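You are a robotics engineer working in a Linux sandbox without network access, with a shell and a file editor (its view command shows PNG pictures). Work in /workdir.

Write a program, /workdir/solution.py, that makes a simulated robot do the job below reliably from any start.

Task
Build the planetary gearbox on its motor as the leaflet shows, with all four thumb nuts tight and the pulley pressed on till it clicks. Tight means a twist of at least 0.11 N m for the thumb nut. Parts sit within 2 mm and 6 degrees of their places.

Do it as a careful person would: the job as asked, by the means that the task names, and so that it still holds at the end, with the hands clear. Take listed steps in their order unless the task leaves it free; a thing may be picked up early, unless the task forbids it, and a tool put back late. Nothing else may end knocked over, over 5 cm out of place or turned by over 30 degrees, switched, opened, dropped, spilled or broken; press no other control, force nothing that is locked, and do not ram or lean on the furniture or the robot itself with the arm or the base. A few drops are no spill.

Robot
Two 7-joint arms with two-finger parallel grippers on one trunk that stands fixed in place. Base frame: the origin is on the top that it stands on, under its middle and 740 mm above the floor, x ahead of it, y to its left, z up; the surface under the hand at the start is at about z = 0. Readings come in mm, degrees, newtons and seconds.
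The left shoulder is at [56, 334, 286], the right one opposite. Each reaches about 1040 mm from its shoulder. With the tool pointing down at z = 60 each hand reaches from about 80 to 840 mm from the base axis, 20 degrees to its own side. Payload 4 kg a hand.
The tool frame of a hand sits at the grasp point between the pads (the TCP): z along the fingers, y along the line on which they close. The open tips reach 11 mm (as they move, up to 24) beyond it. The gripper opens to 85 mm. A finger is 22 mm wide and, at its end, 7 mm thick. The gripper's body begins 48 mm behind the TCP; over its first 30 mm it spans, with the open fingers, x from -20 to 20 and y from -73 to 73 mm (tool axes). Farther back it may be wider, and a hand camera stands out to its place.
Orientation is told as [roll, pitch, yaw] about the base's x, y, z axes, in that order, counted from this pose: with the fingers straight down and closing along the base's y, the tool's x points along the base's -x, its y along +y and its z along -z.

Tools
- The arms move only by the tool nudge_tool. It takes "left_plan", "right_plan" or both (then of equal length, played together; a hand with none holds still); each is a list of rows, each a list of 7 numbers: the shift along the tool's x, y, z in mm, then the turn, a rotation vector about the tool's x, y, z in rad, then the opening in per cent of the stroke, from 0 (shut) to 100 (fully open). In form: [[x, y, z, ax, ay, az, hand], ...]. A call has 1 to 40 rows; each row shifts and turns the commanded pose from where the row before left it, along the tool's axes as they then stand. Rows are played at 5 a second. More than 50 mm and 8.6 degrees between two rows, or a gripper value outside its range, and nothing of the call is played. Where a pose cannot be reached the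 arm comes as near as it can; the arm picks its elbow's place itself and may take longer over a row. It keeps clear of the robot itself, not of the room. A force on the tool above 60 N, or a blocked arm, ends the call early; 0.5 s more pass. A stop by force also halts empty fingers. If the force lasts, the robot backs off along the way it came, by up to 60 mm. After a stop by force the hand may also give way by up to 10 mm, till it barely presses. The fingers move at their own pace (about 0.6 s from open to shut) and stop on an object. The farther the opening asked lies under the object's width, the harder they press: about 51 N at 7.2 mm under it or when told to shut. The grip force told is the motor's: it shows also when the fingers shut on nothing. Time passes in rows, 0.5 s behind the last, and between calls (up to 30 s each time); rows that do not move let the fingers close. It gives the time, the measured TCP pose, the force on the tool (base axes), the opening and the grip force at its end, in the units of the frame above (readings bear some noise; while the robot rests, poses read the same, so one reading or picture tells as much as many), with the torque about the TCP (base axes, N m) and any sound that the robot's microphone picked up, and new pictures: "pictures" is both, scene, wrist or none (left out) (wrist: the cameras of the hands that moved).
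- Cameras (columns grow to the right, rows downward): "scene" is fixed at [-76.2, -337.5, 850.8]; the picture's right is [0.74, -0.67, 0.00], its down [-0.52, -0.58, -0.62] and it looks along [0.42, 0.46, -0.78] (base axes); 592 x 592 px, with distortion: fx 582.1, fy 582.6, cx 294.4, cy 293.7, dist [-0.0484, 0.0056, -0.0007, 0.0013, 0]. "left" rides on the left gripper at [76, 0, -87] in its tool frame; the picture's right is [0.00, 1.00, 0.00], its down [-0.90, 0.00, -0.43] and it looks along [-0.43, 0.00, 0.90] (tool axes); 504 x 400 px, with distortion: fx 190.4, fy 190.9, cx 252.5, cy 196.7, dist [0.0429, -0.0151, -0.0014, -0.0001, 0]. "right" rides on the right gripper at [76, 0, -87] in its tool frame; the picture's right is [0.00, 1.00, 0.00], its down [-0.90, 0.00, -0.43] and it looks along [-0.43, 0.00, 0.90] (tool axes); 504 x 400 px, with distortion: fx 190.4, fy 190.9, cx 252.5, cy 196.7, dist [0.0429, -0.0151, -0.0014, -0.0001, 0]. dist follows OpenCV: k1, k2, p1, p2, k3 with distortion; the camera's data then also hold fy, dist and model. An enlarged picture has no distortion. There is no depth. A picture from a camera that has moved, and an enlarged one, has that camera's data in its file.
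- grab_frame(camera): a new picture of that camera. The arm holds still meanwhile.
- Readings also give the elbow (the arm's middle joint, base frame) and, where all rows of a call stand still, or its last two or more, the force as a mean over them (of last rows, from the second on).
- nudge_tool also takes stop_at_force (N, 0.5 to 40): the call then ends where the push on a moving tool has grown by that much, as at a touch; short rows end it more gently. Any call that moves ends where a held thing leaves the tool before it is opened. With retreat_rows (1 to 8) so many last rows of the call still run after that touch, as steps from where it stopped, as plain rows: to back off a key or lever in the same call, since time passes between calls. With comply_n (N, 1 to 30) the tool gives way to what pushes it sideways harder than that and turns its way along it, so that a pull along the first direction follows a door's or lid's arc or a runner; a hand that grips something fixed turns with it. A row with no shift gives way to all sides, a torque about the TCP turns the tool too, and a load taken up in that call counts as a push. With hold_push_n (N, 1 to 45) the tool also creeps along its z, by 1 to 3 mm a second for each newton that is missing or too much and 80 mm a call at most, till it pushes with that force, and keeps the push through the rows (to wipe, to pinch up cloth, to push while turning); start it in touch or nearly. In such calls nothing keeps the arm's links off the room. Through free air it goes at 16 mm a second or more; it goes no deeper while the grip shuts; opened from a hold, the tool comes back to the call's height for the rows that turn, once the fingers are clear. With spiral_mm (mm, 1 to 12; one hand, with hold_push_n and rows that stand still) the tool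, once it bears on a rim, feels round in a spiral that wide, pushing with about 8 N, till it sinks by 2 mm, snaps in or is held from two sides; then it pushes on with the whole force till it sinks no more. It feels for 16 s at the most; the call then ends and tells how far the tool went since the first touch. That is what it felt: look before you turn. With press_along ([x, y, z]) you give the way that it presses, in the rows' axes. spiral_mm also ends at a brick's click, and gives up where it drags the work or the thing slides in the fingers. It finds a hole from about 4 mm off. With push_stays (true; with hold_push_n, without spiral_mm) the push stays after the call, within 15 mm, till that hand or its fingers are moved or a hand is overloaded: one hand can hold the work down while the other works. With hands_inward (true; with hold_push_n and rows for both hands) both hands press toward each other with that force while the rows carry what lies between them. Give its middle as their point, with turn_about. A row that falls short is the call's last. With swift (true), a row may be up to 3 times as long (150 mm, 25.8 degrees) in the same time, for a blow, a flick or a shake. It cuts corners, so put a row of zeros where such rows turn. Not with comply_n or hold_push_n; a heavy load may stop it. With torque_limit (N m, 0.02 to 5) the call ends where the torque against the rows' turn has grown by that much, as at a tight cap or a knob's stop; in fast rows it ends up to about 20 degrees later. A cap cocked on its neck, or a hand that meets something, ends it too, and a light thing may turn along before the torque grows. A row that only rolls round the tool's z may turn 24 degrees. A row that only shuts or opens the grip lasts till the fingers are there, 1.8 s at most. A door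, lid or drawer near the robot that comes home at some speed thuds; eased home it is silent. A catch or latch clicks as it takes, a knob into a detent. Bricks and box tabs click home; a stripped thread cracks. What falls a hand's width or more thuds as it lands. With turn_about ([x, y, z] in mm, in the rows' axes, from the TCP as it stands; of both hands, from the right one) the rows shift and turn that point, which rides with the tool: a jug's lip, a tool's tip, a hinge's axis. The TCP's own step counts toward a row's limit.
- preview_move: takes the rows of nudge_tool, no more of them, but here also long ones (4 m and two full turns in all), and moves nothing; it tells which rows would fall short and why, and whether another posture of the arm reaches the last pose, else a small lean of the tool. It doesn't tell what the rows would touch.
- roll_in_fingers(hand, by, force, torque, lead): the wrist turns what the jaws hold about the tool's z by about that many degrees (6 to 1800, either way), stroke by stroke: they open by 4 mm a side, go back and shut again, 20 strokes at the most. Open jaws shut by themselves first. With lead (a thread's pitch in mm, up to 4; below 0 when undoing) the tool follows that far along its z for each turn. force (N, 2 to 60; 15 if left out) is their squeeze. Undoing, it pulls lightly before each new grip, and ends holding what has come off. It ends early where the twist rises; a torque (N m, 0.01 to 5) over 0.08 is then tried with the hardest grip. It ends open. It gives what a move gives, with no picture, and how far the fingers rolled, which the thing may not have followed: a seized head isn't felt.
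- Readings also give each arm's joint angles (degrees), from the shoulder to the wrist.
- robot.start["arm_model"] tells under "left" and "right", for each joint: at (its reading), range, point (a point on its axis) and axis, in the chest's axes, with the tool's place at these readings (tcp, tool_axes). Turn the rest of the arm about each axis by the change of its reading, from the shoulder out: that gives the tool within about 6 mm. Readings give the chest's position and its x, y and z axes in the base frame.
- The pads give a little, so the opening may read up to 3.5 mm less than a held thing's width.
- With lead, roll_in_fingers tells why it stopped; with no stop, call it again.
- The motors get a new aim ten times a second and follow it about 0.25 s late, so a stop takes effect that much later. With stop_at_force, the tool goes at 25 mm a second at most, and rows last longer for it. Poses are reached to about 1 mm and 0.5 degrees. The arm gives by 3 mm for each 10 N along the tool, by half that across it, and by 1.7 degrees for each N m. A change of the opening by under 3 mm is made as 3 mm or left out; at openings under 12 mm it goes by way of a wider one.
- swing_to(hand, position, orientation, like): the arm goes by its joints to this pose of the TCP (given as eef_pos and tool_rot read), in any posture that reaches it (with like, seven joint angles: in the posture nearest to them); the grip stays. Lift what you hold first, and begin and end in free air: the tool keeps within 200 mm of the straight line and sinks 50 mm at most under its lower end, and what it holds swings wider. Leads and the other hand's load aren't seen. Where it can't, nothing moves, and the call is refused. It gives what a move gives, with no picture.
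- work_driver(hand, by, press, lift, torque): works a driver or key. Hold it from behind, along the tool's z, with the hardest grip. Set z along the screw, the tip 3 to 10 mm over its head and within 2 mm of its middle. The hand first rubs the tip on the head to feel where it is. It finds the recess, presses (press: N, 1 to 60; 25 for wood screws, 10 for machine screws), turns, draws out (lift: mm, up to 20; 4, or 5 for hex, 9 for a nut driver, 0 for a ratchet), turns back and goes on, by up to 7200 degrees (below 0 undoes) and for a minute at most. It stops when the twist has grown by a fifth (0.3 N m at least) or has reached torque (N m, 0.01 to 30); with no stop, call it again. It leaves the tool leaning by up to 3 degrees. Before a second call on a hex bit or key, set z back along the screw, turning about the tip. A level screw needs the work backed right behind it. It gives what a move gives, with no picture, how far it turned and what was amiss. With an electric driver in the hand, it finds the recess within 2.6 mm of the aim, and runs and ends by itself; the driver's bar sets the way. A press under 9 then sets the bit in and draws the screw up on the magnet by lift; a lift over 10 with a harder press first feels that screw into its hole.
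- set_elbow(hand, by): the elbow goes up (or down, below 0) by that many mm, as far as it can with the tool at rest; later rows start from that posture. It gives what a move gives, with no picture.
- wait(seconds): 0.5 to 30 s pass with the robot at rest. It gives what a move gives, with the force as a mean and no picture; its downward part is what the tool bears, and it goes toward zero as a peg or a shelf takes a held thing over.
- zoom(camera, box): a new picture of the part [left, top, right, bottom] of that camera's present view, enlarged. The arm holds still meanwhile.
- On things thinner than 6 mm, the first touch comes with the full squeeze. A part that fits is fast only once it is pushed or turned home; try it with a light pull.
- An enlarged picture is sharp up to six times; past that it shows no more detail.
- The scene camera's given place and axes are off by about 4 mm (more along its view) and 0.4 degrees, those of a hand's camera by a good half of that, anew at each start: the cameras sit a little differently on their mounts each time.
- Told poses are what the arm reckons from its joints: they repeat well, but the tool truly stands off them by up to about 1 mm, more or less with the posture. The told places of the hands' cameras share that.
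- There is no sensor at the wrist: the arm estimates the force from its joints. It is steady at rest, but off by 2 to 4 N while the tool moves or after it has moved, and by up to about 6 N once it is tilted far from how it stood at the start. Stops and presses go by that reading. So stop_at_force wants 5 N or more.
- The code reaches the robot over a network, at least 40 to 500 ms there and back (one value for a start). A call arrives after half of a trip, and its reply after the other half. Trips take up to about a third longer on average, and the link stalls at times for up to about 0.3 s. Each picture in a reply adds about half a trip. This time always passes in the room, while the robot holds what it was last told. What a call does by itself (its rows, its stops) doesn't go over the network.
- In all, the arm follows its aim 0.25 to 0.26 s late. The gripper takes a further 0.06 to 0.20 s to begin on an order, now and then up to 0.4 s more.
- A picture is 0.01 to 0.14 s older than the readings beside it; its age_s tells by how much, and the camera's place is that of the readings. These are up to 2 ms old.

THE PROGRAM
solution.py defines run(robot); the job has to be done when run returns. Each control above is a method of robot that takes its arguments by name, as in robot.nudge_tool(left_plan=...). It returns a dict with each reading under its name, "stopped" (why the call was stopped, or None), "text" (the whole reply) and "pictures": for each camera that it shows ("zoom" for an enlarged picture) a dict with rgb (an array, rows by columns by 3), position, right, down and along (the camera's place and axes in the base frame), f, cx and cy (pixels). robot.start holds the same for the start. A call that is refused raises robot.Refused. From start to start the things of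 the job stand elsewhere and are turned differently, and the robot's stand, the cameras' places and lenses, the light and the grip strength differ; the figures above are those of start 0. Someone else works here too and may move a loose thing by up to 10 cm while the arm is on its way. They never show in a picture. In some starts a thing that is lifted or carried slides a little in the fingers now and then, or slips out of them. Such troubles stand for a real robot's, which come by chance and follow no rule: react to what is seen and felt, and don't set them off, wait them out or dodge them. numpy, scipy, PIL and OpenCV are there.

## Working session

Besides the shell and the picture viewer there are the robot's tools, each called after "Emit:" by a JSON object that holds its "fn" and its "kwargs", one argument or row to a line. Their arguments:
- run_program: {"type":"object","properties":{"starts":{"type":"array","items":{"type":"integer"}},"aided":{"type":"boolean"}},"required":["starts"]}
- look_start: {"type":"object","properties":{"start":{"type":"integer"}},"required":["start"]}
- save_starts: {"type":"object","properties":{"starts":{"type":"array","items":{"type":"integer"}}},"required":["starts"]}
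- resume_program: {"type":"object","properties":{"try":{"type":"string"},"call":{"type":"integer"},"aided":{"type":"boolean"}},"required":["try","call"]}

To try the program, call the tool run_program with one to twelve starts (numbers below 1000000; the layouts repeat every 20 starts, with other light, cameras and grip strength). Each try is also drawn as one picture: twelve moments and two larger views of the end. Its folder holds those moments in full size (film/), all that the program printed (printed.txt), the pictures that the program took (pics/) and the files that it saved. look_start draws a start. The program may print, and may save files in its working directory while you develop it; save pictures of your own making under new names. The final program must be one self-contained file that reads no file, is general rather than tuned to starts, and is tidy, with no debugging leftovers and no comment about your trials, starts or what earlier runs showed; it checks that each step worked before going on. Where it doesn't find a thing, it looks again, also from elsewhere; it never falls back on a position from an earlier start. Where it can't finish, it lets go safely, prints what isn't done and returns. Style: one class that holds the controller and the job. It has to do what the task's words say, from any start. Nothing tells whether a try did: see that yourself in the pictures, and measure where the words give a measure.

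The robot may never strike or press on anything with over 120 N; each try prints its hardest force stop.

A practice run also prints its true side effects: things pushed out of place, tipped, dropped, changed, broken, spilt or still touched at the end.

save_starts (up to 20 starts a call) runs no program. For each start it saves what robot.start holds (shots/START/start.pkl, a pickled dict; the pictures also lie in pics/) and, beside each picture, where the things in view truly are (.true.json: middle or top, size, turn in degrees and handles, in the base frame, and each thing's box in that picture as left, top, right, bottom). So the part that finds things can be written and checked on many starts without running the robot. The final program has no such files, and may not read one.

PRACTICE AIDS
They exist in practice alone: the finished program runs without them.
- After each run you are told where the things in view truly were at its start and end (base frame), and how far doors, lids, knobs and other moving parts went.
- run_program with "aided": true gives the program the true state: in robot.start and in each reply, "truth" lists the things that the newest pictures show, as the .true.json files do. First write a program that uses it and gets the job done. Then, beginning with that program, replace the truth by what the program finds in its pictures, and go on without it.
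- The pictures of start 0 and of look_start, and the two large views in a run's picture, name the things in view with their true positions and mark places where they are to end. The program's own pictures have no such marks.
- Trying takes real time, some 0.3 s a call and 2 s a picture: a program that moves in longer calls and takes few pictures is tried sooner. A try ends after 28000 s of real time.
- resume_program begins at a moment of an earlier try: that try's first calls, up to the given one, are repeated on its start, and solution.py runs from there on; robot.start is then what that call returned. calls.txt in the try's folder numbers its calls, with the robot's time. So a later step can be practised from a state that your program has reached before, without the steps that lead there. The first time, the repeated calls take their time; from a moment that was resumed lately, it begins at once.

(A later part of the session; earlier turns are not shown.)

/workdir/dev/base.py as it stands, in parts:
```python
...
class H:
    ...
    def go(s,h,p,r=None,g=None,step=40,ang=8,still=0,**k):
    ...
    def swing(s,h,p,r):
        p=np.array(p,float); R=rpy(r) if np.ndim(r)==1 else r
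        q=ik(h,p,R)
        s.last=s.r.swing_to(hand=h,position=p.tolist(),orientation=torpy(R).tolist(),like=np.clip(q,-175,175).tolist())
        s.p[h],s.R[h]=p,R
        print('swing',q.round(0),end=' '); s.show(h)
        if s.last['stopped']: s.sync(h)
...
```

View /workdir/dev/m.png

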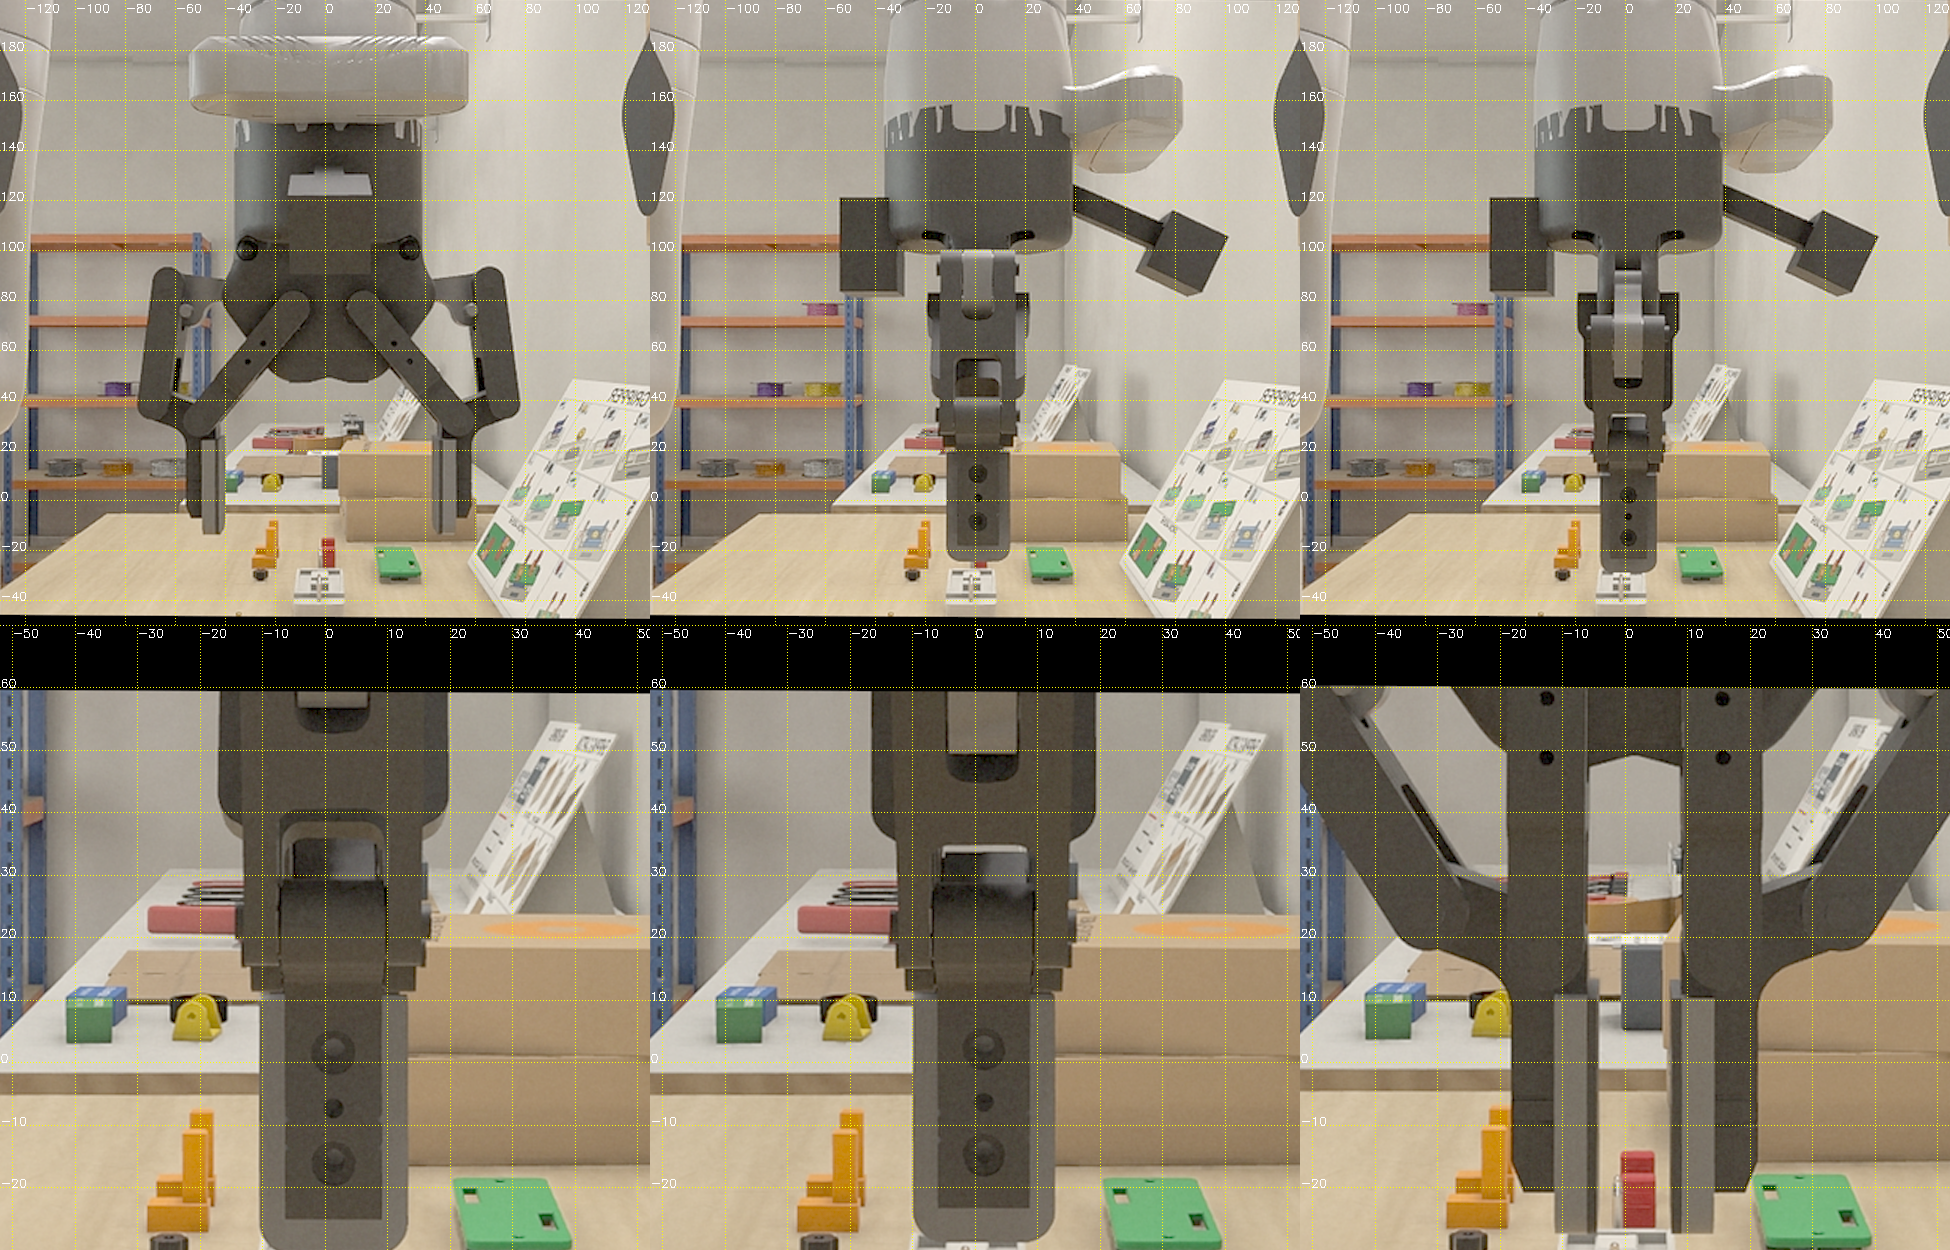

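```bash
cd /workdir; cat dev/base.py > solution.py; cat >> solution.py <<'E'
def run(robot):
    h=H(robot); truth=list(robot.start['truth'])
    order=['right','left'] if h.p['right'][1]>-100 else ['left','right']
    for hand in order:
        h.go(hand,[h.p[hand][0],h.p[hand][1],390])
    for hand in order:
        h.swing(hand,[270,220 if hand=='left' else -220,380],[0,0,180])
    out=[]
    for hand in order:
        for box in ([252,0,460,163],[60,0,268,163],[252,135,420,267],[92,135,260,267]):
            o=robot.zoom(camera=hand,box=box); out.append((hand,o['pictures']['zoom'])); truth+=o['truth']
    pickle.dump((out,truth),open('survey.pkl','wb'))
E
```

```text
(no output)
```

Emit:
{"fn": "run_program", "kwargs": {
  "starts": [0,2,4,5,6,9,11,14,16,17,18,8],
  "aided": true
}}

```text
start 0: the program ran to its end; ended at 23 s after 12 calls; force stops 0; side effects: none; picture: runs/007_start0/film.png
truly, at the start (base frame, mm): sun gear middle [308.0, 227.0, 9.0], turned -111.0 degrees; planet carrier middle [219.0, 263.0, 14.0], turned 12.0 degrees; ring gear middle [185.0, 27.0, 9.0], turned -80.0 degrees; planet gear middle [299.0, 356.0, 9.0], turned 60.0 degrees; planet gear middle [157.0, 220.0, 9.0], turned -6.0 degrees; planet gear middle [140.0, 106.0, 9.0], turned 160.0 degrees; output plate middle [384.0, 122.0, 17.0], turned 25.0 degrees; gearbox cover middle [448.0, 14.0, 12.0], turned -66.0 degrees; output bearing middle [310.0, -65.0, 15.0], turned -90.0 degrees; thumb nut middle [363.0, -43.0, 7.0], turned 51.0 degrees; thumb nut middle [442.0, -112.0, 7.0], turned 33.0 degrees; thumb nut middle [144.0, -154.0, 7.0], turned 62.0 degrees; thumb nut middle [291.0, -254.0, 7.0], turned -21.0 degrees; belt pulley middle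 [337.0, -160.0, 9.0], turned -161.0 degrees; leaflet middle [616.0, 22.0, 133.0], turned -90.0 degrees
truly, at the end (base frame, mm): sun gear middle [308.0, 227.0, 9.0], turned -111.0 degrees; planet carrier middle [219.0, 263.0, 14.0], turned 12.0 degrees; ring gear middle [185.0, 27.0, 9.0], turned -80.0 degrees; planet gear middle [299.0, 356.0, 9.0], turned 60.0 degrees; planet gear middle [157.0, 220.0, 9.0], turned -6.0 degrees; planet gear middle [140.0, 106.0, 9.0], turned 160.0 degrees; output plate middle [384.0, 122.0, 17.0], turned 25.0 degrees; gearbox cover middle [448.0, 14.0, 12.0], turned -66.0 degrees; output bearing middle [310.0, -65.0, 15.0], turned -90.0 degrees; thumb nut middle [363.0, -43.0, 7.0], turned 51.0 degrees; thumb nut middle [442.0, -112.0, 7.0], turned 33.0 degrees; thumb nut middle [144.0, -154.0, 7.0], turned 62.0 degrees; thumb nut middle [291.0, -254.0, 7.0], turned -21.0 degrees; belt pulley middle [337.0, -160.0, 9.0], turned -161.0 degrees; pinion middle [240.0, -465.0, 4.0], turned -90.0 degrees
t 0.8 l cmd [443.9 313.4 390. ] err [0.2 0.1 0.4] [0.0, -0.1, 0.0] F [0.1, 1.4, 0.5] T [-0.19, -0.11, -0.04] w 85.3 0.0 J [-46  23 -74  79  22  94 155] 
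t 1.8 r cmd [ 448.7 -104.4  390. ] err [-0.5  0.4  0.3] [0.1, -0.2, -0.1] F [0.3, -0.6, -1.3] T [0.08, 0.05, -0.14] w 85.3 0.0 J [ 16  20 -22  68   7  93 144] 
swing [ 28. -11.   0. 102.   0.  88. -28.] t 11.8 l cmd [270. 220. 380.] err [-0.4  0.3 -0.4] [0.0, 0.1, 180.0] F [0.9, 2.5, 2.1] T [-0.25, 0.06, 0.02] w 85.3 0.0 J [ 26 -11  -1 102   0  88 -27] 
swing [ 28. -11.   0. 102.   0.  88. -28.] t 21.1 r cmd [ 270. -220.  380.] err [ 0.4  0.2 -0.1] [0.1, 0.0, -179.8] F [0.6, -0.4, -0.4] T [0.12, 0.16, 0.03] w 85.3 0.0 J [ 26 -10  -1 102   0  88 -27]

start 2: the program ran to its end; ended at 21 s after 12 calls; force stops 0; side effects: none; picture: runs/007_start2/film.png
truly, at the start (base frame, mm): sun gear middle [477.0, 157.0, 9.0], turned 46.0 degrees; planet carrier middle [429.0, -81.0, 14.0], turned 65.0 degrees; ring gear middle [373.0, 373.0, 9.0], turned -32.0 degrees; planet gear middle [368.0, 147.0, 9.0], turned -64.0 degrees; planet gear middle [178.0, 309.0, 9.0], turned -101.0 degrees; planet gear middle [447.0, 16.0, 9.0], turned -29.0 degrees; output plate middle [477.0, 265.0, 17.0], turned 159.0 degrees; gearbox cover middle [216.0, 28.0, 12.0], turned -1.0 degrees; output bearing middle [310.0, -115.0, 15.0], turned -90.0 degrees; thumb nut middle [287.0, -259.0, 7.0], turned 123.0 degrees; thumb nut middle [357.0, -247.0, 7.0], turned -92.0 degrees; thumb nut middle [455.0, 95.0, 7.0], turned 6.0 degrees; thumb nut middle [270.0, -174.0, 7.0], turned 61.0 degrees; belt pulley middle [401.0, 67.0, 9.0], turned 119.0 degrees; leaflet middle [608.0, -19.0, 133.0], turned -92.0 degrees
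truly, at the end (base frame, mm): sun gear middle [477.0, 157.0, 9.0], turned 46.0 degrees; planet carrier middle [429.0, -81.0, 14.0], turned 65.0 degrees; ring gear middle [373.0, 373.0, 9.0], turned -32.0 degrees; planet gear middle [368.0, 147.0, 9.0], turned -64.0 degrees; planet gear middle [178.0, 309.0, 9.0], turned -101.0 degrees; planet gear middle [447.0, 16.0, 9.0], turned -29.0 degrees; output plate middle [477.0, 265.0, 17.0], turned 159.0 degrees; gearbox cover middle [216.0, 28.0, 12.0], turned -1.0 degrees; output bearing middle [310.0, -115.0, 15.0], turned -90.0 degrees; thumb nut middle [287.0, -259.0, 7.0], turned 123.0 degrees; thumb nut middle [357.0, -247.0, 7.0], turned -92.0 degrees; thumb nut middle [455.0, 95.0, 7.0], turned 6.0 degrees; thumb nut middle [270.0, -174.0, 7.0], turned 61.0 degrees; belt pulley middle [401.0, 67.0, 9.0], turned 119.0 degrees
t 0.9 l cmd [408.2 211.3 390. ] err [ 0.  -0.9  0.3] [0.0, -0.1, 0.1] F [0.4, -0.3, -2.8] T [0.06, 0.05, -0.05] w 85.1 0.0 J [-36  26 -86  82  26  96 133] 
t 1.7 r cmd [ 422.2 -182.8  390. ] err [ 0.  -0.1  0.2] [0.2, -0.3, 0.0] F [2.6, -1.0, -0.7] T [0.38, 0.53, -0.2] w 85.1 0.0 J [-15  16 -50  79  12  91 146] 
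swing [ 28. -11.   0. 102.   0.  88. -28.] t 10.5 l cmd [270. 220. 380.] err [ 0.1 -0.1  0.6] [-0.2, 0.1, -180.0] F [1.5, -2.1, -2.6] T [0.22, 0.14, -0.04] w 85.1 0.0 J [ 25 -10  -2 102   0  88 -27] 
swing [ 28. -11.   0. 102.   0.  88. -28.] t 19.9 r cmd [ 270. -220.  380.] err [-0.1  0.4 -0.3] [0.1, -0.1, 179.9] F [3.8, -0.6, -1.0] T [0.27, 0.68, -0.12] w 85.1 0.0 J [ 25 -10  -2 102   0  88 -27]

start 4: the program ran to its end; ended at 20 s after 12 calls; force stops 0; side effects: none; picture: runs/007_start4/film.png
truly, at the start (base frame, mm): sun gear middle [144.0, 290.0, 9.0], turned 142.0 degrees; planet carrier middle [126.0, 154.0, 14.0], turned -12.0 degrees; ring gear middle [309.0, 252.0, 9.0], turned 97.0 degrees; planet gear middle [233.0, 298.0, 9.0], turned 166.0 degrees; planet gear middle [394.0, 34.0, 9.0], turned 81.0 degrees; planet gear middle [143.0, 80.0, 9.0], turned -89.0 degrees; output plate middle [394.0, 215.0, 17.0], turned 31.0 degrees; gearbox cover middle [342.0, -62.0, 12.0], turned -11.0 degrees; output bearing middle [260.0, -65.0, 15.0], turned -90.0 degrees; thumb nut middle [145.0, -34.0, 7.0], turned -12.0 degrees; thumb nut middle [290.0, -141.0, 7.0], turned 67.0 degrees; thumb nut middle [410.0, 150.0, 7.0], turned 15.0 degrees; thumb nut middle [256.0, -191.0, 7.0], turned -134.0 degrees; belt pulley middle [172.0, 36.0, 9.0], turned 125.0 degrees; leaflet middle [559.0, 60.0, 133.0], turned -90.0 degrees
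truly, at the end (base frame, mm): sun gear middle [144.0, 290.0, 9.0], turned 142.0 degrees; planet carrier middle [126.0, 154.0, 14.0], turned -12.0 degrees; ring gear middle [309.0, 252.0, 9.0], turned 97.0 degrees; planet gear middle [233.0, 298.0, 9.0], turned 166.0 degrees; planet gear middle [394.0, 34.0, 9.0], turned 81.0 degrees; planet gear middle [143.0, 80.0, 9.0], turned -89.0 degrees; output plate middle [394.0, 215.0, 17.0], turned 31.0 degrees; gearbox cover middle [342.0, -62.0, 12.0], turned -11.0 degrees; output bearing middle [260.0, -65.0, 15.0], turned -90.0 degrees; thumb nut middle [145.0, -34.0, 7.0], turned -12.0 degrees; thumb nut middle [290.0, -141.0, 7.0], turned 67.0 degrees; thumb nut middle [410.0, 150.0, 7.0], turned 15.0 degrees; thumb nut middle [256.0, -191.0, 7.0], turned -134.0 degrees; belt pulley middle [172.0, 36.0, 9.0], turned 125.0 degrees; leaflet middle [559.0, 60.0, 133.0], turned -90.0 degrees
t 1.2 r cmd [374.9  20.1 390. ] err [-0.4 -0.4  0.1] [0.1, 0.0, 0.2] F [-1.3, -0.3, -0.2] T [0.06, -0.09, 0.02] w 85.2 0.0 J [ 47  22  -2  64   0  94 132] 
t 2.1 l cmd [411.4 510.9 390. ] err [0.  0.  0.7] [0.0, 0.0, -0.1] F [0.4, -0.3, -0.5] T [0.13, 0.03, 0.06] w 85.2 0.0 J [  -6   11   28   80   -5   90 -147] 
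swing [ 28. -11.   0. 102.   0.  88. -28.] t 11.0 r cmd [ 270. -220.  380.] err [ 0.   0.2 -0.3] [0.1, 0.1, -179.9] F [1.0, -0.7, 0.2] T [0.24, 0.27, 0.01] w 85.2 0.0 J [ 26 -11  -1 102   0  88 -27] 
swing [ 28. -11.   0. 102.   0.  88. -28.] t 17.8 l cmd [270. 220. 380.] err [-0.2  0.1  0.2] [0.2, 0.0, 179.9] F [1.6, 0.2, 0.3] T [-0.01, 0.32, 0.17] w 85.2 0.1 J [ 28 -11   1 102   0  88 -27]

start 5: the program ran to its end; ended at 25 s after 12 calls; force stops 0; side effects: none; picture: runs/007_start5/film.png
truly, at the start (base frame, mm): sun gear middle [323.0, 203.0, 9.0], turned -74.0 degrees; planet carrier middle [405.0, 187.0, 14.0], turned 77.0 degrees; ring gear middle [222.0, 228.0, 9.0], turned -105.0 degrees; planet gear middle [318.0, 111.0, 9.0], turned 151.0 degrees; planet gear middle [94.0, 90.0, 9.0], turned 42.0 degrees; planet gear middle [318.0, 324.0, 9.0], turned 123.0 degrees; output plate middle [403.0, -47.0, 17.0], turned -90.0 degrees; gearbox cover middle [334.0, -198.0, 12.0], turned -61.0 degrees; output bearing middle [310.0, -115.0, 15.0], turned -90.0 degrees; thumb nut middle [262.0, 16.0, 7.0], turned 16.0 degrees; thumb nut middle [273.0, -62.0, 7.0], turned 65.0 degrees; thumb nut middle [74.0, -194.0, 7.0], turned 92.0 degrees; thumb nut middle [420.0, 100.0, 7.0], turned -17.0 degrees; belt pulley middle [172.0, -85.0, 9.0], turned 7.0 degrees; leaflet middle [561.0, -33.0, 133.0], turned -93.0 degrees
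truly, at the end (base frame, mm): sun gear middle [323.0, 203.0, 9.0], turned -74.0 degrees; planet carrier middle [405.0, 187.0, 14.0], turned 77.0 degrees; ring gear middle [222.0, 228.0, 9.0], turned -105.0 degrees; planet gear middle [318.0, 111.0, 9.0], turned 151.0 degrees; planet gear middle [94.0, 90.0, 9.0], turned 42.0 degrees; planet gear middle [318.0, 324.0, 9.0], turned 123.0 degrees; output plate middle [403.0, -47.0, 17.0], turned -90.0 degrees; gearbox cover middle [334.0, -198.0, 12.0], turned -61.0 degrees; output bearing middle [310.0, -115.0, 15.0], turned -90.0 degrees; thumb nut middle [262.0, 16.0, 7.0], turned 16.0 degrees; thumb nut middle [273.0, -62.0, 7.0], turned 65.0 degrees; thumb nut middle [74.0, -194.0, 7.0], turned 92.0 degrees; thumb nut middle [420.0, 100.0, 7.0], turned -17.0 degrees; belt pulley middle [172.0, -85.0, 9.0], turned 7.0 degrees
t 1.2 r cmd [451.8 -86.  390. ] err [ 0.2 -0.6  0.2] [0.1, -0.1, 0.0] F [-0.4, -1.7, 1.6] T [0.26, -0.04, 0.12] w 85.2 0.1 J [ 14  23 -29  65  11  94 140] 
t 2.6 l cmd [451.1 304.3 390. ] err [ 0.1 -0.1  0.8] [0.0, -0.2, 0.1] F [0.4, 0.3, -2.4] T [-0.03, -0.03, 0.02] w 85.2 0.0 J [-44  24 -74  78  23  94 153] 
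swing [ 28. -11.   0. 102.   0.  88. -28.] t 11.9 r cmd [ 270. -220.  380.] err [-0.3 -0.1  0.4] [0.0, 0.0, 180.0] F [-0.4, -1.0, -1.5] T [0.25, 0.0, 0.02] w 85.2 0.1 J [ 25 -11  -2 102   0  88 -27] 
swing [ 28. -11.   0. 102.   0.  88. -28.] t 21.9 l cmd [270. 220. 380.] err [-0.1 -0.3 -0.2] [0.0, 0.2, 179.8] F [1.3, 0.1, -1.8] T [0.22, 0.17, 0.08] w 85.2 0.1 J [ 26 -11  -1 102   0  88 -27]

start 6: the program ran to its end; ended at 23 s after 12 calls; force stops 0; side effects: none; picture: runs/007_start6/film.png
truly, at the start (base frame, mm): sun gear middle [360.0, -275.0, 9.0], turned -85.0 degrees; planet carrier middle [187.0, 44.0, 14.0], turned -100.0 degrees; ring gear middle [261.0, -108.0, 9.0], turned 91.0 degrees; planet gear middle [320.0, -61.0, 9.0], turned 80.0 degrees; planet gear middle [240.0, -205.0, 9.0], turned 152.0 degrees; planet gear middle [397.0, 108.0, 9.0], turned 41.0 degrees; output plate middle [209.0, 168.0, 17.0], turned -98.0 degrees; gearbox cover middle [238.0, -402.0, 12.0], turned -40.0 degrees; output bearing middle [310.0, -315.0, 15.0], turned -90.0 degrees; thumb nut middle [432.0, -255.0, 7.0], turned -140.0 degrees; thumb nut middle [373.0, -441.0, 7.0], turned -123.0 degrees; thumb nut middle [314.0, 0.0, 7.0], turned -171.0 degrees; thumb nut middle [159.0, -269.0, 7.0], turned 102.0 degrees; leaflet middle [610.0, -136.0, 133.0], turned -88.0 degrees; spacer middle [430.0, -760.0, 9.0], turned -90.0 degrees; pinion middle [240.0, -715.0, 4.0], turned -90.0 degrees
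truly, at the end (base frame, mm): sun gear middle [360.0, -275.0, 9.0], turned -85.0 degrees; planet carrier middle [187.0, 44.0, 14.0], turned -100.0 degrees; ring gear middle [261.0, -108.0, 9.0], turned 91.0 degrees; planet gear middle [320.0, -61.0, 9.0], turned 80.0 degrees; planet gear middle [240.0, -205.0, 9.0], turned 152.0 degrees; planet gear middle [397.0, 108.0, 9.0], turned 41.0 degrees; output plate middle [209.0, 168.0, 17.0], turned -98.0 degrees; gearbox cover middle [238.0, -402.0, 12.0], turned -40.0 degrees; output bearing middle [310.0, -315.0, 15.0], turned -90.0 degrees; thumb nut middle [432.0, -255.0, 7.0], turned -140.0 degrees; thumb nut middle [373.0, -441.0, 7.0], turned -123.0 degrees; thumb nut middle [314.0, 0.0, 7.0], turned -171.0 degrees; thumb nut middle [159.0, -269.0, 7.0], turned 102.0 degrees; belt pulley middle [124.0, -447.0, 9.0], turned -150.0 degrees
t 1.5 l cmd [542.6 -36.8 390. ] err [-0.7  0.4 -1.5] [-0.2, -0.2, 0.1] F [0.2, 0.7, -1.7] T [0.01, -0.02, 0.16] w 85.2 0.1 J [ 37  50   3  12  -2 117 143] 
t 2.7 r cmd [ 386.6 -494.1  390. ] err [0.4 0.1 0. ] [-0.1, -0.1, 0.0] F [0.0, 0.4, -1.2] T [-0.25, 0.18, -0.19] w 85.2 0.0 J [   2    7   34   85   -4   89 -148] 
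swing [ 28. -11.   0. 102.   0.  88. -28.] t 12.2 l cmd [270. 220. 380.] err [0.3 0.2 0. ] [-0.2, -0.1, 179.8] F [-0.2, -0.7, -1.1] T [0.18, 0.05, 0.09] w 85.2 0.1 J [ 29 -10   1 102   0  88 -28] 
swing [ 28. -11.   0. 102.   0.  88. -28.] t 19.3 r cmd [ 270. -220.  380.] err [ 0.   0.1 -0.1] [-0.2, 0.0, -179.8] F [-0.5, 0.3, 0.0] T [-0.09, 0.0, -0.09] w 85.2 0.1 J [ 28 -11   1 102   0  88 -27]

start 9: the program ran to its end; ended at 25 s after 12 calls; force stops 0; side effects: none; picture: runs/007_start9/film.png
truly, at the start (base frame, mm): sun gear middle [372.0, 325.0, 9.0], turned 37.0 degrees; planet carrier middle [318.0, 463.0, 14.0], turned 53.0 degrees; ring gear middle [279.0, 286.0, 9.0], turned 17.0 degrees; planet gear middle [332.0, 373.0, 9.0], turned -164.0 degrees; planet gear middle [354.0, 223.0, 9.0], turned 112.0 degrees; planet gear middle [397.0, 202.0, 9.0], turned -62.0 degrees; output plate middle [389.0, 3.0, 17.0], turned -76.0 degrees; gearbox cover middle [374.0, -147.0, 12.0], turned -94.0 degrees; output bearing middle [260.0, -15.0, 15.0], turned -90.0 degrees; thumb nut middle [360.0, 78.0, 7.0], turned 127.0 degrees; thumb nut middle [205.0, 102.0, 7.0], turned -91.0 degrees; thumb nut middle [362.0, -63.0, 7.0], turned 179.0 degrees; thumb nut middle [109.0, 143.0, 7.0], turned 13.0 degrees; belt pulley middle [200.0, 38.0, 9.0], turned -87.0 degrees; leaflet middle [561.0, 115.0, 133.0], turned -90.0 degrees
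truly, at the end (base frame, mm): sun gear middle [372.0, 325.0, 9.0], turned 37.0 degrees; planet carrier middle [318.0, 463.0, 14.0], turned 53.0 degrees; ring gear middle [279.0, 286.0, 9.0], turned 17.0 degrees; planet gear middle [332.0, 373.0, 9.0], turned -164.0 degrees; planet gear middle [354.0, 223.0, 9.0], turned 112.0 degrees; planet gear middle [397.0, 202.0, 9.0], turned -62.0 degrees; output plate middle [389.0, 3.0, 17.0], turned -76.0 degrees; gearbox cover middle [374.0, -147.0, 12.0], turned -94.0 degrees; output bearing middle [260.0, -15.0, 15.0], turned -90.0 degrees; thumb nut middle [360.0, 78.0, 7.0], turned 127.0 degrees; thumb nut middle [205.0, 102.0, 7.0], turned -91.0 degrees; thumb nut middle [362.0, -63.0, 7.0], turned 179.0 degrees; thumb nut middle [109.0, 143.0, 7.0], turned 13.0 degrees; belt pulley middle [200.0, 38.0, 9.0], turned -87.0 degrees; leaflet middle [561.0, 115.0, 133.0], turned -90.0 degrees; pinion middle [190.0, -415.0, 4.0], turned -90.0 degrees
t 1.6 r cmd [373.4  44.3 390. ] err [-0.5 -0.2  0.5] [0.1, -0.1, 0.1] F [0.1, 0.2, 0.5] T [-0.29, 0.06, -0.11] w 85.3 0.0 J [ 49  24  -1  60   1  96 130] 
t 2.8 l cmd [373.  504.5 390. ] err [-0.3 -0.1  0.4] [0.1, -0.1, -0.1] F [-0.4, 0.6, -1.9] T [-0.23, -0.24, -0.13] w 85.3 0.1 J [  -8    6   24   86   -2   89 -148] 
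swing [ 28. -11.   0. 102.   0.  88. -28.] t 11.8 r cmd [ 270. -220.  380.] err [-0.3 -0.1 -0.1] [-0.2, 0.1, 180.0] F [-0.8, 0.6, 1.1] T [-0.15, -0.06, 0.06] w 85.3 0.2 J [ 27 -11   0 102   0  88 -27] 
swing [ 28. -11.   0. 102.   0.  88. -28.] t 19.0 l cmd [270. 220. 380.] err [0.2 0.2 0.4] [0.0, 0.1, -179.7] F [1.3, 1.5, 0.6] T [-0.23, 0.25, -0.01] w 85.3 0.0 J [ 28 -11   0 102   0  88 -28]

start 11: the program ran to its end; ended at 19 s after 12 calls; force stops 0; side effects: none; picture: runs/007_start11/film.png
truly, at the start (base frame, mm): sun gear middle [221.0, 146.0, 9.0], turned -36.0 degrees; planet carrier middle [181.0, 24.0, 14.0], turned -106.0 degrees; ring gear middle [337.0, 290.0, 9.0], turned -98.0 degrees; planet gear middle [161.0, 353.0, 9.0], turned -17.0 degrees; planet gear middle [109.0, 216.0, 9.0], turned 19.0 degrees; planet gear middle [299.0, 363.0, 9.0], turned -89.0 degrees; output plate middle [304.0, 169.0, 17.0], turned 135.0 degrees; gearbox cover middle [338.0, -62.0, 12.0], turned -32.0 degrees; output bearing middle [260.0, -65.0, 15.0], turned -90.0 degrees; thumb nut middle [140.0, 109.0, 7.0], turned -136.0 degrees; thumb nut middle [394.0, -203.0, 7.0], turned -31.0 degrees; thumb nut middle [398.0, 59.0, 7.0], turned -53.0 degrees; thumb nut middle [378.0, 13.0, 7.0], turned -5.0 degrees; belt pulley middle [249.0, 294.0, 9.0], turned -110.0 degrees; leaflet middle [543.0, 87.0, 133.0], turned -87.0 degrees
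truly, at the end (base frame, mm): sun gear middle [221.0, 146.0, 9.0], turned -36.0 degrees; planet carrier middle [181.0, 24.0, 14.0], turned -106.0 degrees; ring gear middle [337.0, 290.0, 9.0], turned -98.0 degrees; planet gear middle [161.0, 353.0, 9.0], turned -17.0 degrees; planet gear middle [109.0, 216.0, 9.0], turned 19.0 degrees; planet gear middle [299.0, 363.0, 9.0], turned -89.0 degrees; output plate middle [304.0, 169.0, 17.0], turned 135.0 degrees; gearbox cover middle [338.0, -62.0, 12.0], turned -32.0 degrees; output bearing middle [260.0, -65.0, 15.0], turned -90.0 degrees; thumb nut middle [140.0, 109.0, 7.0], turned -136.0 degrees; thumb nut middle [394.0, -203.0, 7.0], turned -31.0 degrees; thumb nut middle [398.0, 59.0, 7.0], turned -53.0 degrees; thumb nut middle [378.0, 13.0, 7.0], turned -5.0 degrees; belt pulley middle [249.0, 294.0, 9.0], turned -110.0 degrees; leaflet middle [543.0, 87.0, 133.0], turned -87.0 degrees
t 1.2 r cmd [372.4  49.6 390. ] err [-0.2 -0.5 -0.1] [0.0, 0.0, 0.0] F [0.0, -0.1, 0.4] T [-0.03, 0.0, 0.06] w 85.2 0.0 J [ 50  25  -1  59   0  96 129] 
t 2.4 l cmd [419.7 459.6 390. ] err [-0.4 -0.2  0.9] [0.0, -0.2, 0.0] F [0.4, -0.5, 0.9] T [-0.08, 0.04, -0.29] w 85.2 0.1 J [  30   14   66   83  -13   92 -145] 
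swing [ 28. -11.   0. 102.   0.  88. -28.] t 11.0 r cmd [ 270. -220.  380.] err [0.3 0.1 0.2] [-0.2, -0.1, -179.8] F [1.6, 0.6, -0.1] T [-0.06, 0.41, 0.03] w 85.2 0.1 J [ 26 -10  -1 102   0  88 -27] 
swing [ 28. -11.   0. 102.   0.  88. -28.] t 17.6 l cmd [270. 220. 380.] err [-0.1  0.2 -0.5] [0.0, 0.0, 179.9] F [-0.2, -0.9, -0.2] T [0.08, -0.05, -0.11] w 85.2 0.0 J [ 28 -11   0 102   0  88 -27]

start 14: the program ran to its end; ended at 25 s after 12 calls; force stops 0; side effects: none; picture: runs/007_start14/film.png
truly, at the start (base frame, mm): sun gear middle [142.0, -233.0, 9.0], turned -18.0 degrees; planet carrier middle [112.0, -108.0, 14.0], turned -117.0 degrees; ring gear middle [449.0, 206.0, 9.0], turned 131.0 degrees; planet gear middle [94.0, 26.0, 9.0], turned -46.0 degrees; planet gear middle [204.0, -108.0, 9.0], turned -179.0 degrees; planet gear middle [191.0, -12.0, 9.0], turned 15.0 degrees; output plate middle [361.0, 52.0, 17.0], turned 104.0 degrees; gearbox cover middle [360.0, -361.0, 12.0], turned 17.0 degrees; output bearing middle [260.0, -165.0, 15.0], turned -90.0 degrees; thumb nut middle [137.0, -48.0, 7.0], turned -111.0 degrees; thumb nut middle [88.0, -40.0, 7.0], turned -69.0 degrees; thumb nut middle [408.0, -49.0, 7.0], turned 100.0 degrees; thumb nut middle [299.0, 88.0, 7.0], turned -48.0 degrees; belt pulley middle [30.0, -187.0, 9.0], turned 97.0 degrees; leaflet middle [545.0, -88.0, 133.0], turned -89.0 degrees
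truly, at the end (base frame, mm): sun gear middle [142.0, -233.0, 9.0], turned -18.0 degrees; planet carrier middle [112.0, -108.0, 14.0], turned -117.0 degrees; ring gear middle [449.0, 206.0, 9.0], turned 131.0 degrees; planet gear middle [94.0, 26.0, 9.0], turned -46.0 degrees; planet gear middle [204.0, -108.0, 9.0], turned -179.0 degrees; planet gear middle [191.0, -12.0, 9.0], turned 15.0 degrees; output plate middle [361.0, 52.0, 17.0], turned 104.0 degrees; gearbox cover middle [360.0, -361.0, 12.0], turned 17.0 degrees; output bearing middle [260.0, -165.0, 15.0], turned -90.0 degrees; thumb nut middle [137.0, -48.0, 7.0], turned -111.0 degrees; thumb nut middle [88.0, -40.0, 7.0], turned -69.0 degrees; thumb nut middle [408.0, -49.0, 7.0], turned 100.0 degrees; thumb nut middle [299.0, 88.0, 7.0], turned -48.0 degrees; belt pulley middle [30.0, -187.0, 9.0], turned 97.0 degrees; leaflet middle [545.0, -88.0, 133.0], turned -89.0 degrees
t 1.1 l cmd [363.4  95.1 390. ] err [-0.1 -0.1  0.8] [-0.2, 0.0, 0.2] F [-0.5, 1.6, -0.5] T [-0.29, 0.2, -0.1] w 85.1 0.0 J [ 20  11 -21  80   4  90 138] 
t 2.2 r cmd [ 411.7 -205.   390. ] err [-0.9  0.1  0.7] [0.1, -0.1, 0.1] F [0.7, 0.6, -1.2] T [0.06, -0.01, -0.07] w 85.1 0.0 J [-32  20 -73  81  19  93 140] 
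swing [ 28. -11.   0. 102.   0.  88. -28.] t 11.5 l cmd [270. 220. 380.] err [ 0.2 -0.1  0. ] [0.2, -0.1, 179.9] F [-0.5, 1.1, -0.6] T [-0.19, -0.08, -0.08] w 85.1 0.0 J [ 26 -11  -1 102   0  88 -27] 
swing [ 28. -11.   0. 102.   0.  88. -28.] t 20.9 r cmd [ 270. -220.  380.] err [ 0.   0.2 -0.1] [-0.2, -0.2, -179.9] F [1.5, 0.5, -1.0] T [-0.06, 0.16, -0.1] w 85.1 0.1 J [ 27 -10   0 102   0  88 -27]

start 16: the program ran to its end; ended at 25 s after 12 calls; force stops 0; side effects: none; picture: runs/007_start16/film.png
truly, at the start (base frame, mm): sun gear middle [123.0, -132.0, 9.0], turned 74.0 degrees; planet carrier middle [407.0, 286.0, 14.0], turned 171.0 degrees; ring gear middle [221.0, 409.0, 9.0], turned 52.0 degrees; planet gear middle [209.0, -25.0, 9.0], turned 111.0 degrees; planet gear middle [108.0, 179.0, 9.0], turned -156.0 degrees; planet gear middle [432.0, 102.0, 9.0], turned 29.0 degrees; output plate middle [301.0, 227.0, 17.0], turned 137.0 degrees; gearbox cover middle [348.0, 16.0, 12.0], turned 77.0 degrees; output bearing middle [138.0, -18.0, 15.0], turned -135.0 degrees; thumb nut middle [288.0, -87.0, 7.0], turned 36.0 degrees; thumb nut middle [86.0, -198.0, 7.0], turned 68.0 degrees; thumb nut middle [195.0, 281.0, 7.0], turned -16.0 degrees; thumb nut middle [226.0, -144.0, 7.0], turned -74.0 degrees; belt pulley middle [15.0, -169.0, 9.0], turned 77.0 degrees; leaflet middle [437.0, -141.0, 133.0], turned -135.0 degrees
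truly, at the end (base frame, mm): sun gear middle [123.0, -132.0, 9.0], turned 74.0 degrees; planet carrier middle [407.0, 286.0, 14.0], turned 171.0 degrees; ring gear middle [221.0, 409.0, 9.0], turned 52.0 degrees; planet gear middle [209.0, -25.0, 9.0], turned 111.0 degrees; planet gear middle [108.0, 179.0, 9.0], turned -156.0 degrees; planet gear middle [432.0, 102.0, 9.0], turned 29.0 degrees; output plate middle [301.0, 227.0, 17.0], turned 137.0 degrees; gearbox cover middle [348.0, 16.0, 12.0], turned 77.0 degrees; output bearing middle [138.0, -18.0, 15.0], turned -135.0 degrees; thumb nut middle [288.0, -87.0, 7.0], turned 36.0 degrees; thumb nut middle [86.0, -198.0, 7.0], turned 68.0 degrees; thumb nut middle [195.0, 281.0, 7.0], turned -16.0 degrees; thumb nut middle [226.0, -144.0, 7.0], turned -74.0 degrees; belt pulley middle [15.0, -169.0, 9.0], turned 77.0 degrees; leaflet middle [437.0, -141.0, 133.0], turned -135.0 degrees
t 1.3 l cmd [440.5 131.2 390. ] err [0.  0.1 0.6] [0.0, -0.1, -0.1] F [0.7, -0.5, -0.1] T [0.11, 0.04, 0.04] w 85.2 0.2 J [  4  19 -36  72  11  92 142] 
t 2.7 r cmd [ 425.8 -173.5  390. ] err [-0.6  0.1  0. ] [0.1, -0.1, 0.0] F [-1.8, -0.5, -0.6] T [0.01, -0.23, 0.02] w 85.2 0.0 J [ -5  14 -37  78   9  91 148] 
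swing [ 28. -11.   0. 102.   0.  88. -28.] t 12.2 l cmd [270. 220. 380.] err [-0.5 -0.4 -0.2] [-0.2, 0.1, 179.9] F [0.5, -1.5, 2.4] T [0.21, 0.09, 0.13] w 85.2 0.0 J [ 27 -11   0 102   0  88 -28] 
swing [ 28. -11.   0. 102.   0.  88. -28.] t 22.0 r cmd [ 270. -220.  380.] err [0.4 0.  0.5] [0.0, 0.0, -179.8] F [1.5, 0.8, 0.0] T [0.02, 0.38, 0.01] w 85.2 0.0 J [ 26 -10  -1 102   0  88 -27]

start 17: the program ran to its end; ended at 21 s after 12 calls; force stops 0; side effects: none; picture: runs/007_start17/film.png
truly, at the start (base frame, mm): sun gear middle [411.0, 281.0, 9.0], turned -80.0 degrees; planet carrier middle [251.0, 371.0, 14.0], turned -114.0 degrees; ring gear middle [362.0, 4.0, 9.0], turned -88.0 degrees; planet gear middle [318.0, 90.0, 9.0], turned -136.0 degrees; planet gear middle [158.0, 70.0, 9.0], turned -6.0 degrees; planet gear middle [368.0, 134.0, 9.0], turned -58.0 degrees; output plate middle [244.0, 128.0, 17.0], turned 170.0 degrees; gearbox cover middle [247.0, -269.0, 12.0], turned -154.0 degrees; output bearing middle [260.0, -115.0, 15.0], turned -90.0 degrees; thumb nut middle [325.0, -70.0, 7.0], turned 30.0 degrees; thumb nut middle [355.0, -223.0, 7.0], turned 122.0 degrees; thumb nut middle [72.0, -184.0, 7.0], turned 171.0 degrees; thumb nut middle [167.0, -11.0, 7.0], turned -91.0 degrees; belt pulley middle [255.0, -182.0, 9.0], turned -38.0 degrees; leaflet middle [551.0, -97.0, 133.0], turned -91.0 degrees
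truly, at the end (base frame, mm): sun gear middle [411.0, 281.0, 9.0], turned -80.0 degrees; planet carrier middle [251.0, 371.0, 14.0], turned -114.0 degrees; ring gear middle [362.0, 4.0, 9.0], turned -88.0 degrees; planet gear middle [318.0, 90.0, 9.0], turned -136.0 degrees; planet gear middle [158.0, 70.0, 9.0], turned -6.0 degrees; planet gear middle [368.0, 134.0, 9.0], turned -58.0 degrees; output plate middle [244.0, 128.0, 17.0], turned 170.0 degrees; gearbox cover middle [247.0, -269.0, 12.0], turned -154.0 degrees; output bearing middle [260.0, -115.0, 15.0], turned -90.0 degrees; thumb nut middle [325.0, -70.0, 7.0], turned 30.0 degrees; thumb nut middle [355.0, -223.0, 7.0], turned 122.0 degrees; thumb nut middle [72.0, -184.0, 7.0], turned 171.0 degrees; thumb nut middle [167.0, -11.0, 7.0], turned -91.0 degrees; belt pulley middle [255.0, -182.0, 9.0], turned -38.0 degrees; leaflet middle [551.0, -97.0, 133.0], turned -91.0 degrees
t 1.0 r cmd [453.4 -77.  390. ] err [-0.2  0.6  0.5] [0.2, -0.1, 0.0] F [-0.4, 0.3, -1.0] T [-0.03, -0.08, -0.38] w 85.3 0.0 J [  6  28 -50  63  22  97 130] 
t 1.9 l cmd [384.5 252.3 390. ] err [-0.1  0.  -0.1] [0.2, -0.1, 0.0] F [-0.2, 0.8, -1.3] T [-0.17, -0.1, 0.05] w 85.3 0.0 J [130 -36  68  90  35 103 122] 
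swing [ 28. -11.   0. 102.   0.  88. -28.] t 10.7 r cmd [ 270. -220.  380.] err [0.4 0.3 0.1] [0.1, 0.1, -179.9] F [-0.6, 0.0, 1.3] T [0.21, 0.06, -0.42] w 85.3 0.0 J [ 27 -10  -1 102   0  88 -27] 
swing [ 28. -11.   0. 102.   0.  88. -28.] t 19.0 l cmd [270. 220. 380.] err [-0.4  0.2 -0.1] [-0.1, 0.1, 179.9] F [-0.2, 0.9, 0.7] T [-0.04, -0.21, 0.17] w 85.3 0.0 J [ 29 -11   1 102   0  88 -28]

start 18: the program ran to its end; ended at 21 s after 12 calls; force stops 0; side effects: none; picture: runs/007_start18/film.png
truly, at the start (base frame, mm): sun gear middle [152.0, 216.0, 9.0], turned -150.0 degrees; planet carrier middle [236.0, 54.0, 14.0], turned 102.0 degrees; ring gear middle [225.0, 216.0, 9.0], turned -82.0 degrees; planet gear middle [369.0, 142.0, 9.0], turned 32.0 degrees; planet gear middle [408.0, 227.0, 9.0], turned 95.0 degrees; planet gear middle [376.0, 185.0, 9.0], turned -25.0 degrees; output plate middle [97.0, 82.0, 17.0], turned 124.0 degrees; gearbox cover middle [342.0, -192.0, 12.0], turned 87.0 degrees; output bearing middle [260.0, -165.0, 15.0], turned -90.0 degrees; thumb nut middle [348.0, -77.0, 7.0], turned -155.0 degrees; thumb nut middle [341.0, 32.0, 7.0], turned -90.0 degrees; thumb nut middle [82.0, -191.0, 7.0], turned -35.0 degrees; belt pulley middle [137.0, -39.0, 9.0], turned 11.0 degrees; leaflet middle [559.0, -40.0, 133.0], turned -90.0 degrees
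truly, at the end (base frame, mm): sun gear middle [152.0, 216.0, 9.0], turned -150.0 degrees; planet carrier middle [236.0, 54.0, 14.0], turned 102.0 degrees; ring gear middle [225.0, 216.0, 9.0], turned -82.0 degrees; planet gear middle [369.0, 142.0, 9.0], turned 32.0 degrees; planet gear middle [408.0, 227.0, 9.0], turned 95.0 degrees; planet gear middle [376.0, 185.0, 9.0], turned -25.0 degrees; output plate middle [97.0, 82.0, 17.0], turned 124.0 degrees; gearbox cover middle [342.0, -192.0, 12.0], turned 87.0 degrees; output bearing middle [260.0, -165.0, 15.0], turned -90.0 degrees; thumb nut middle [348.0, -77.0, 7.0], turned -155.0 degrees; thumb nut middle [341.0, 32.0, 7.0], turned -90.0 degrees; thumb nut middle [59.0, -243.0, 7.0], turned 8.0 degrees; thumb nut middle [82.0, -191.0, 7.0], turned -35.0 degrees; belt pulley middle [137.0, -39.0, 9.0], turned 11.0 degrees; leaflet middle [559.0, -40.0, 133.0], turned -90.0 degrees
t 1.0 r cmd [363.8 -94.  390. ] err [ 0.  -0.4  0.9] [0.1, 0.0, 0.1] F [1.6, 0.4, 0.8] T [0.08, 0.42, -0.05] w 85.1 0.1 J [ 21  11 -21  80   4  90 139] 
t 2.1 l cmd [409.2 208.2 390. ] err [ 0.3 -0.2  0.8] [-0.1, -0.1, 0.0] F [0.0, 0.1, -1.8] T [0.07, -0.13, 0.01] w 85.1 0.1 J [-33  20 -74  82  19  93 140] 
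swing [ 28. -11.   0. 102.   0.  88. -28.] t 11.2 r cmd [ 270. -220.  380.] err [-0.1  0.4  0.5] [0.1, -0.2, -180.0] F [0.5, 4.0, 0.7] T [-0.5, 0.25, 0.13] w 85.1 0.1 J [ 26 -10  -1 102   0  88 -27] 
swing [ 28. -11.   0. 102.   0.  88. -28.] t 20.4 l cmd [270. 220. 380.] err [-0.4  0.3 -0.4] [0.0, -0.1, 179.8] F [-0.6, 0.7, -1.7] T [-0.05, -0.28, 0.03] w 85.1 0.0 J [ 27 -10   0 102   0  88 -27]

start 8: the program ran to its end; ended at 19 s after 12 calls; force stops 0; side effects: none; picture: runs/007_start8/film.png
truly, at the start (base frame, mm): sun gear middle [158.0, 228.0, 9.0], turned -53.0 degrees; planet carrier middle [452.0, 235.0, 14.0], turned -156.0 degrees; ring gear middle [204.0, 346.0, 9.0], turned -16.0 degrees; planet gear middle [442.0, 86.0, 9.0], turned 125.0 degrees; planet gear middle [461.0, 148.0, 9.0], turned 74.0 degrees; planet gear middle [438.0, 360.0, 9.0], turned -164.0 degrees; output plate middle [262.0, 215.0, 17.0], turned 152.0 degrees; gearbox cover middle [283.0, -256.0, 12.0], turned 66.0 degrees; output bearing middle [310.0, -15.0, 15.0], turned -90.0 degrees; thumb nut middle [317.0, 308.0, 7.0], turned 126.0 degrees; thumb nut middle [152.0, 82.0, 7.0], turned 17.0 degrees; thumb nut middle [401.0, 20.0, 7.0], turned -135.0 degrees; thumb nut middle [313.0, -75.0, 7.0], turned 171.0 degrees; belt pulley middle [133.0, -143.0, 9.0], turned -19.0 degrees; leaflet middle [608.0, 68.0, 133.0], turned -91.0 degrees
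truly, at the end (base frame, mm): sun gear middle [158.0, 228.0, 9.0], turned -53.0 degrees; planet carrier middle [452.0, 235.0, 14.0], turned -156.0 degrees; ring gear middle [204.0, 346.0, 9.0], turned -16.0 degrees; planet gear middle [442.0, 86.0, 9.0], turned 125.0 degrees; planet gear middle [461.0, 148.0, 9.0], turned 74.0 degrees; planet gear middle [438.0, 360.0, 9.0], turned -164.0 degrees; output plate middle [262.0, 215.0, 17.0], turned 152.0 degrees; gearbox cover middle [283.0, -256.0, 12.0], turned 66.0 degrees; output bearing middle [310.0, -15.0, 15.0], turned -90.0 degrees; thumb nut middle [317.0, 308.0, 7.0], turned 126.0 degrees; thumb nut middle [152.0, 82.0, 7.0], turned 17.0 degrees; thumb nut middle [401.0, 20.0, 7.0], turned -135.0 degrees; thumb nut middle [313.0, -75.0, 7.0], turned 171.0 degrees; belt pulley middle [133.0, -143.0, 9.0], turned -19.0 degrees; pinion middle [240.0, -415.0, 4.0], turned -90.0 degrees
t 1.4 r cmd [373.2  49.1 390. ] err [-0.2 -0.5  0.9] [0.1, 0.0, 0.0] F [0.5, -1.1, 0.3] T [0.02, 0.18, -0.08] w 85.2 0.1 J [ 50  25  -1  59   0  96 129] 
t 2.2 l cmd [417.1 475.3 390. ] err [ 0.3  0.  -0.3] [0.1, 0.0, 0.0] F [-0.5, 0.4, -1.4] T [-0.05, -0.06, -0.06] w 85.2 0.1 J [  13   11   45   82   -8   90 -149] 
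swing [ 28. -11.   0. 102.   0.  88. -28.] t 10.9 r cmd [ 270. -220.  380.] err [-0.2 -0.5 -0.6] [0.0, -0.1, 179.9] F [-0.2, -0.9, 2.7] T [0.22, 0.03, -0.06] w 85.2 0.0 J [ 27 -10   0 102   0  88 -27] 
swing [ 28. -11.   0. 102.   0.  88. -28.] t 17.8 l cmd [270. 220. 380.] err [ 0.  -0.3  0.4] [-0.1, -0.1, 179.9] F [-0.1, -1.0, -0.6] T [0.3, -0.14, 0.0] w 85.2 0.0 J [ 30 -10   2 102   0  88 -28]
```

```bash
cd /workdir; ls runs; cat runs/*_start6/printed.txt runs/*_start16/printed.txt | cut -c1-220
```

```text
002_start4
003_start13
004_start13
005_start13
006_start13
007_start0
007_start11
007_start14
007_start16
007_start17
007_start18
007_start2
007_start4
007_start5
007_start6
007_start8
007_start9
t 1.5 l cmd [542.6 -36.8 390. ] err [-0.7  0.4 -1.5] [-0.2, -0.2, 0.1] F [0.2, 0.7, -1.7] T [0.01, -0.02, 0.16] w 85.2 0.1 J [ 37  50   3  12  -2 117 143] 
t 2.7 r cmd [ 386.6 -494.1  390. ] err [0.4 0.1 0. ] [-0.1, -0.1, 0.0] F [0.0, 0.4, -1.2] T [-0.25, 0.18, -0.19] w 85.2 0.0 J [   2    7   34   85   -4   89 -148] 
swing [ 28. -11.   0. 102.   0.  88. -28.] t 12.2 l cmd [270. 220. 380.] err [0.3 0.2 0. ] [-0.2, -0.1, 179.8] F [-0.2, -0.7, -1.1] T [0.18, 0.05, 0.09] w 85.2 0.1 J [ 29 -10   1 102   0  88 -28] 
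swing [ 28. -11.   0. 102.   0.  88. -28.] t 19.3 r cmd [ 270. -220.  380.] err [ 0.   0.1 -0.1] [-0.2, 0.0, -179.8] F [-0.5, 0.3, 0.0] T [-0.09, 0.0, -0.09] w 85.2 0.1 J [ 28 -11   1 102   0  88 -27] 
t 1.3 l cmd [440.5 131.2 390. ] err [0.  0.1 0.6] [0.0, -0.1, -0.1] F [0.7, -0.5, -0.1] T [0.11, 0.04, 0.04] w 85.2 0.2 J [  4  19 -36  72  11  92 142] 
t 2.7 r cmd [ 425.8 -173.5  390. ] err [-0.6  0.1  0. ] [0.1, -0.1, 0.0] F [-1.8, -0.5, -0.6] T [0.01, -0.23, 0.02] w 85.2 0.0 J [ -5  14 -37  78   9  91 148] 
swing [ 28. -11.   0. 102.   0.  88. -28.] t 12.2 l cmd [270. 220. 380.] err [-0.5 -0.4 -0.2] [-0.2, 0.1, 179.9] F [0.5, -1.5, 2.4] T [0.21, 0.09, 0.13] w 85.2 0.0 J [ 27 -11   0 102   0  88 -28] 
swing [ 28. -11.   0. 102.   0.  88. -28.] t 22.0 r cmd [ 270. -220.  380.] err [0.4 0.  0.5] [0.0, 0.0, -179.8] F [1.5, 0.8, 0.0] T [0.02, 0.38, 0.01] w 85.2 0.0 J [ 26 -10  -1 102   0  88 -27] 
```

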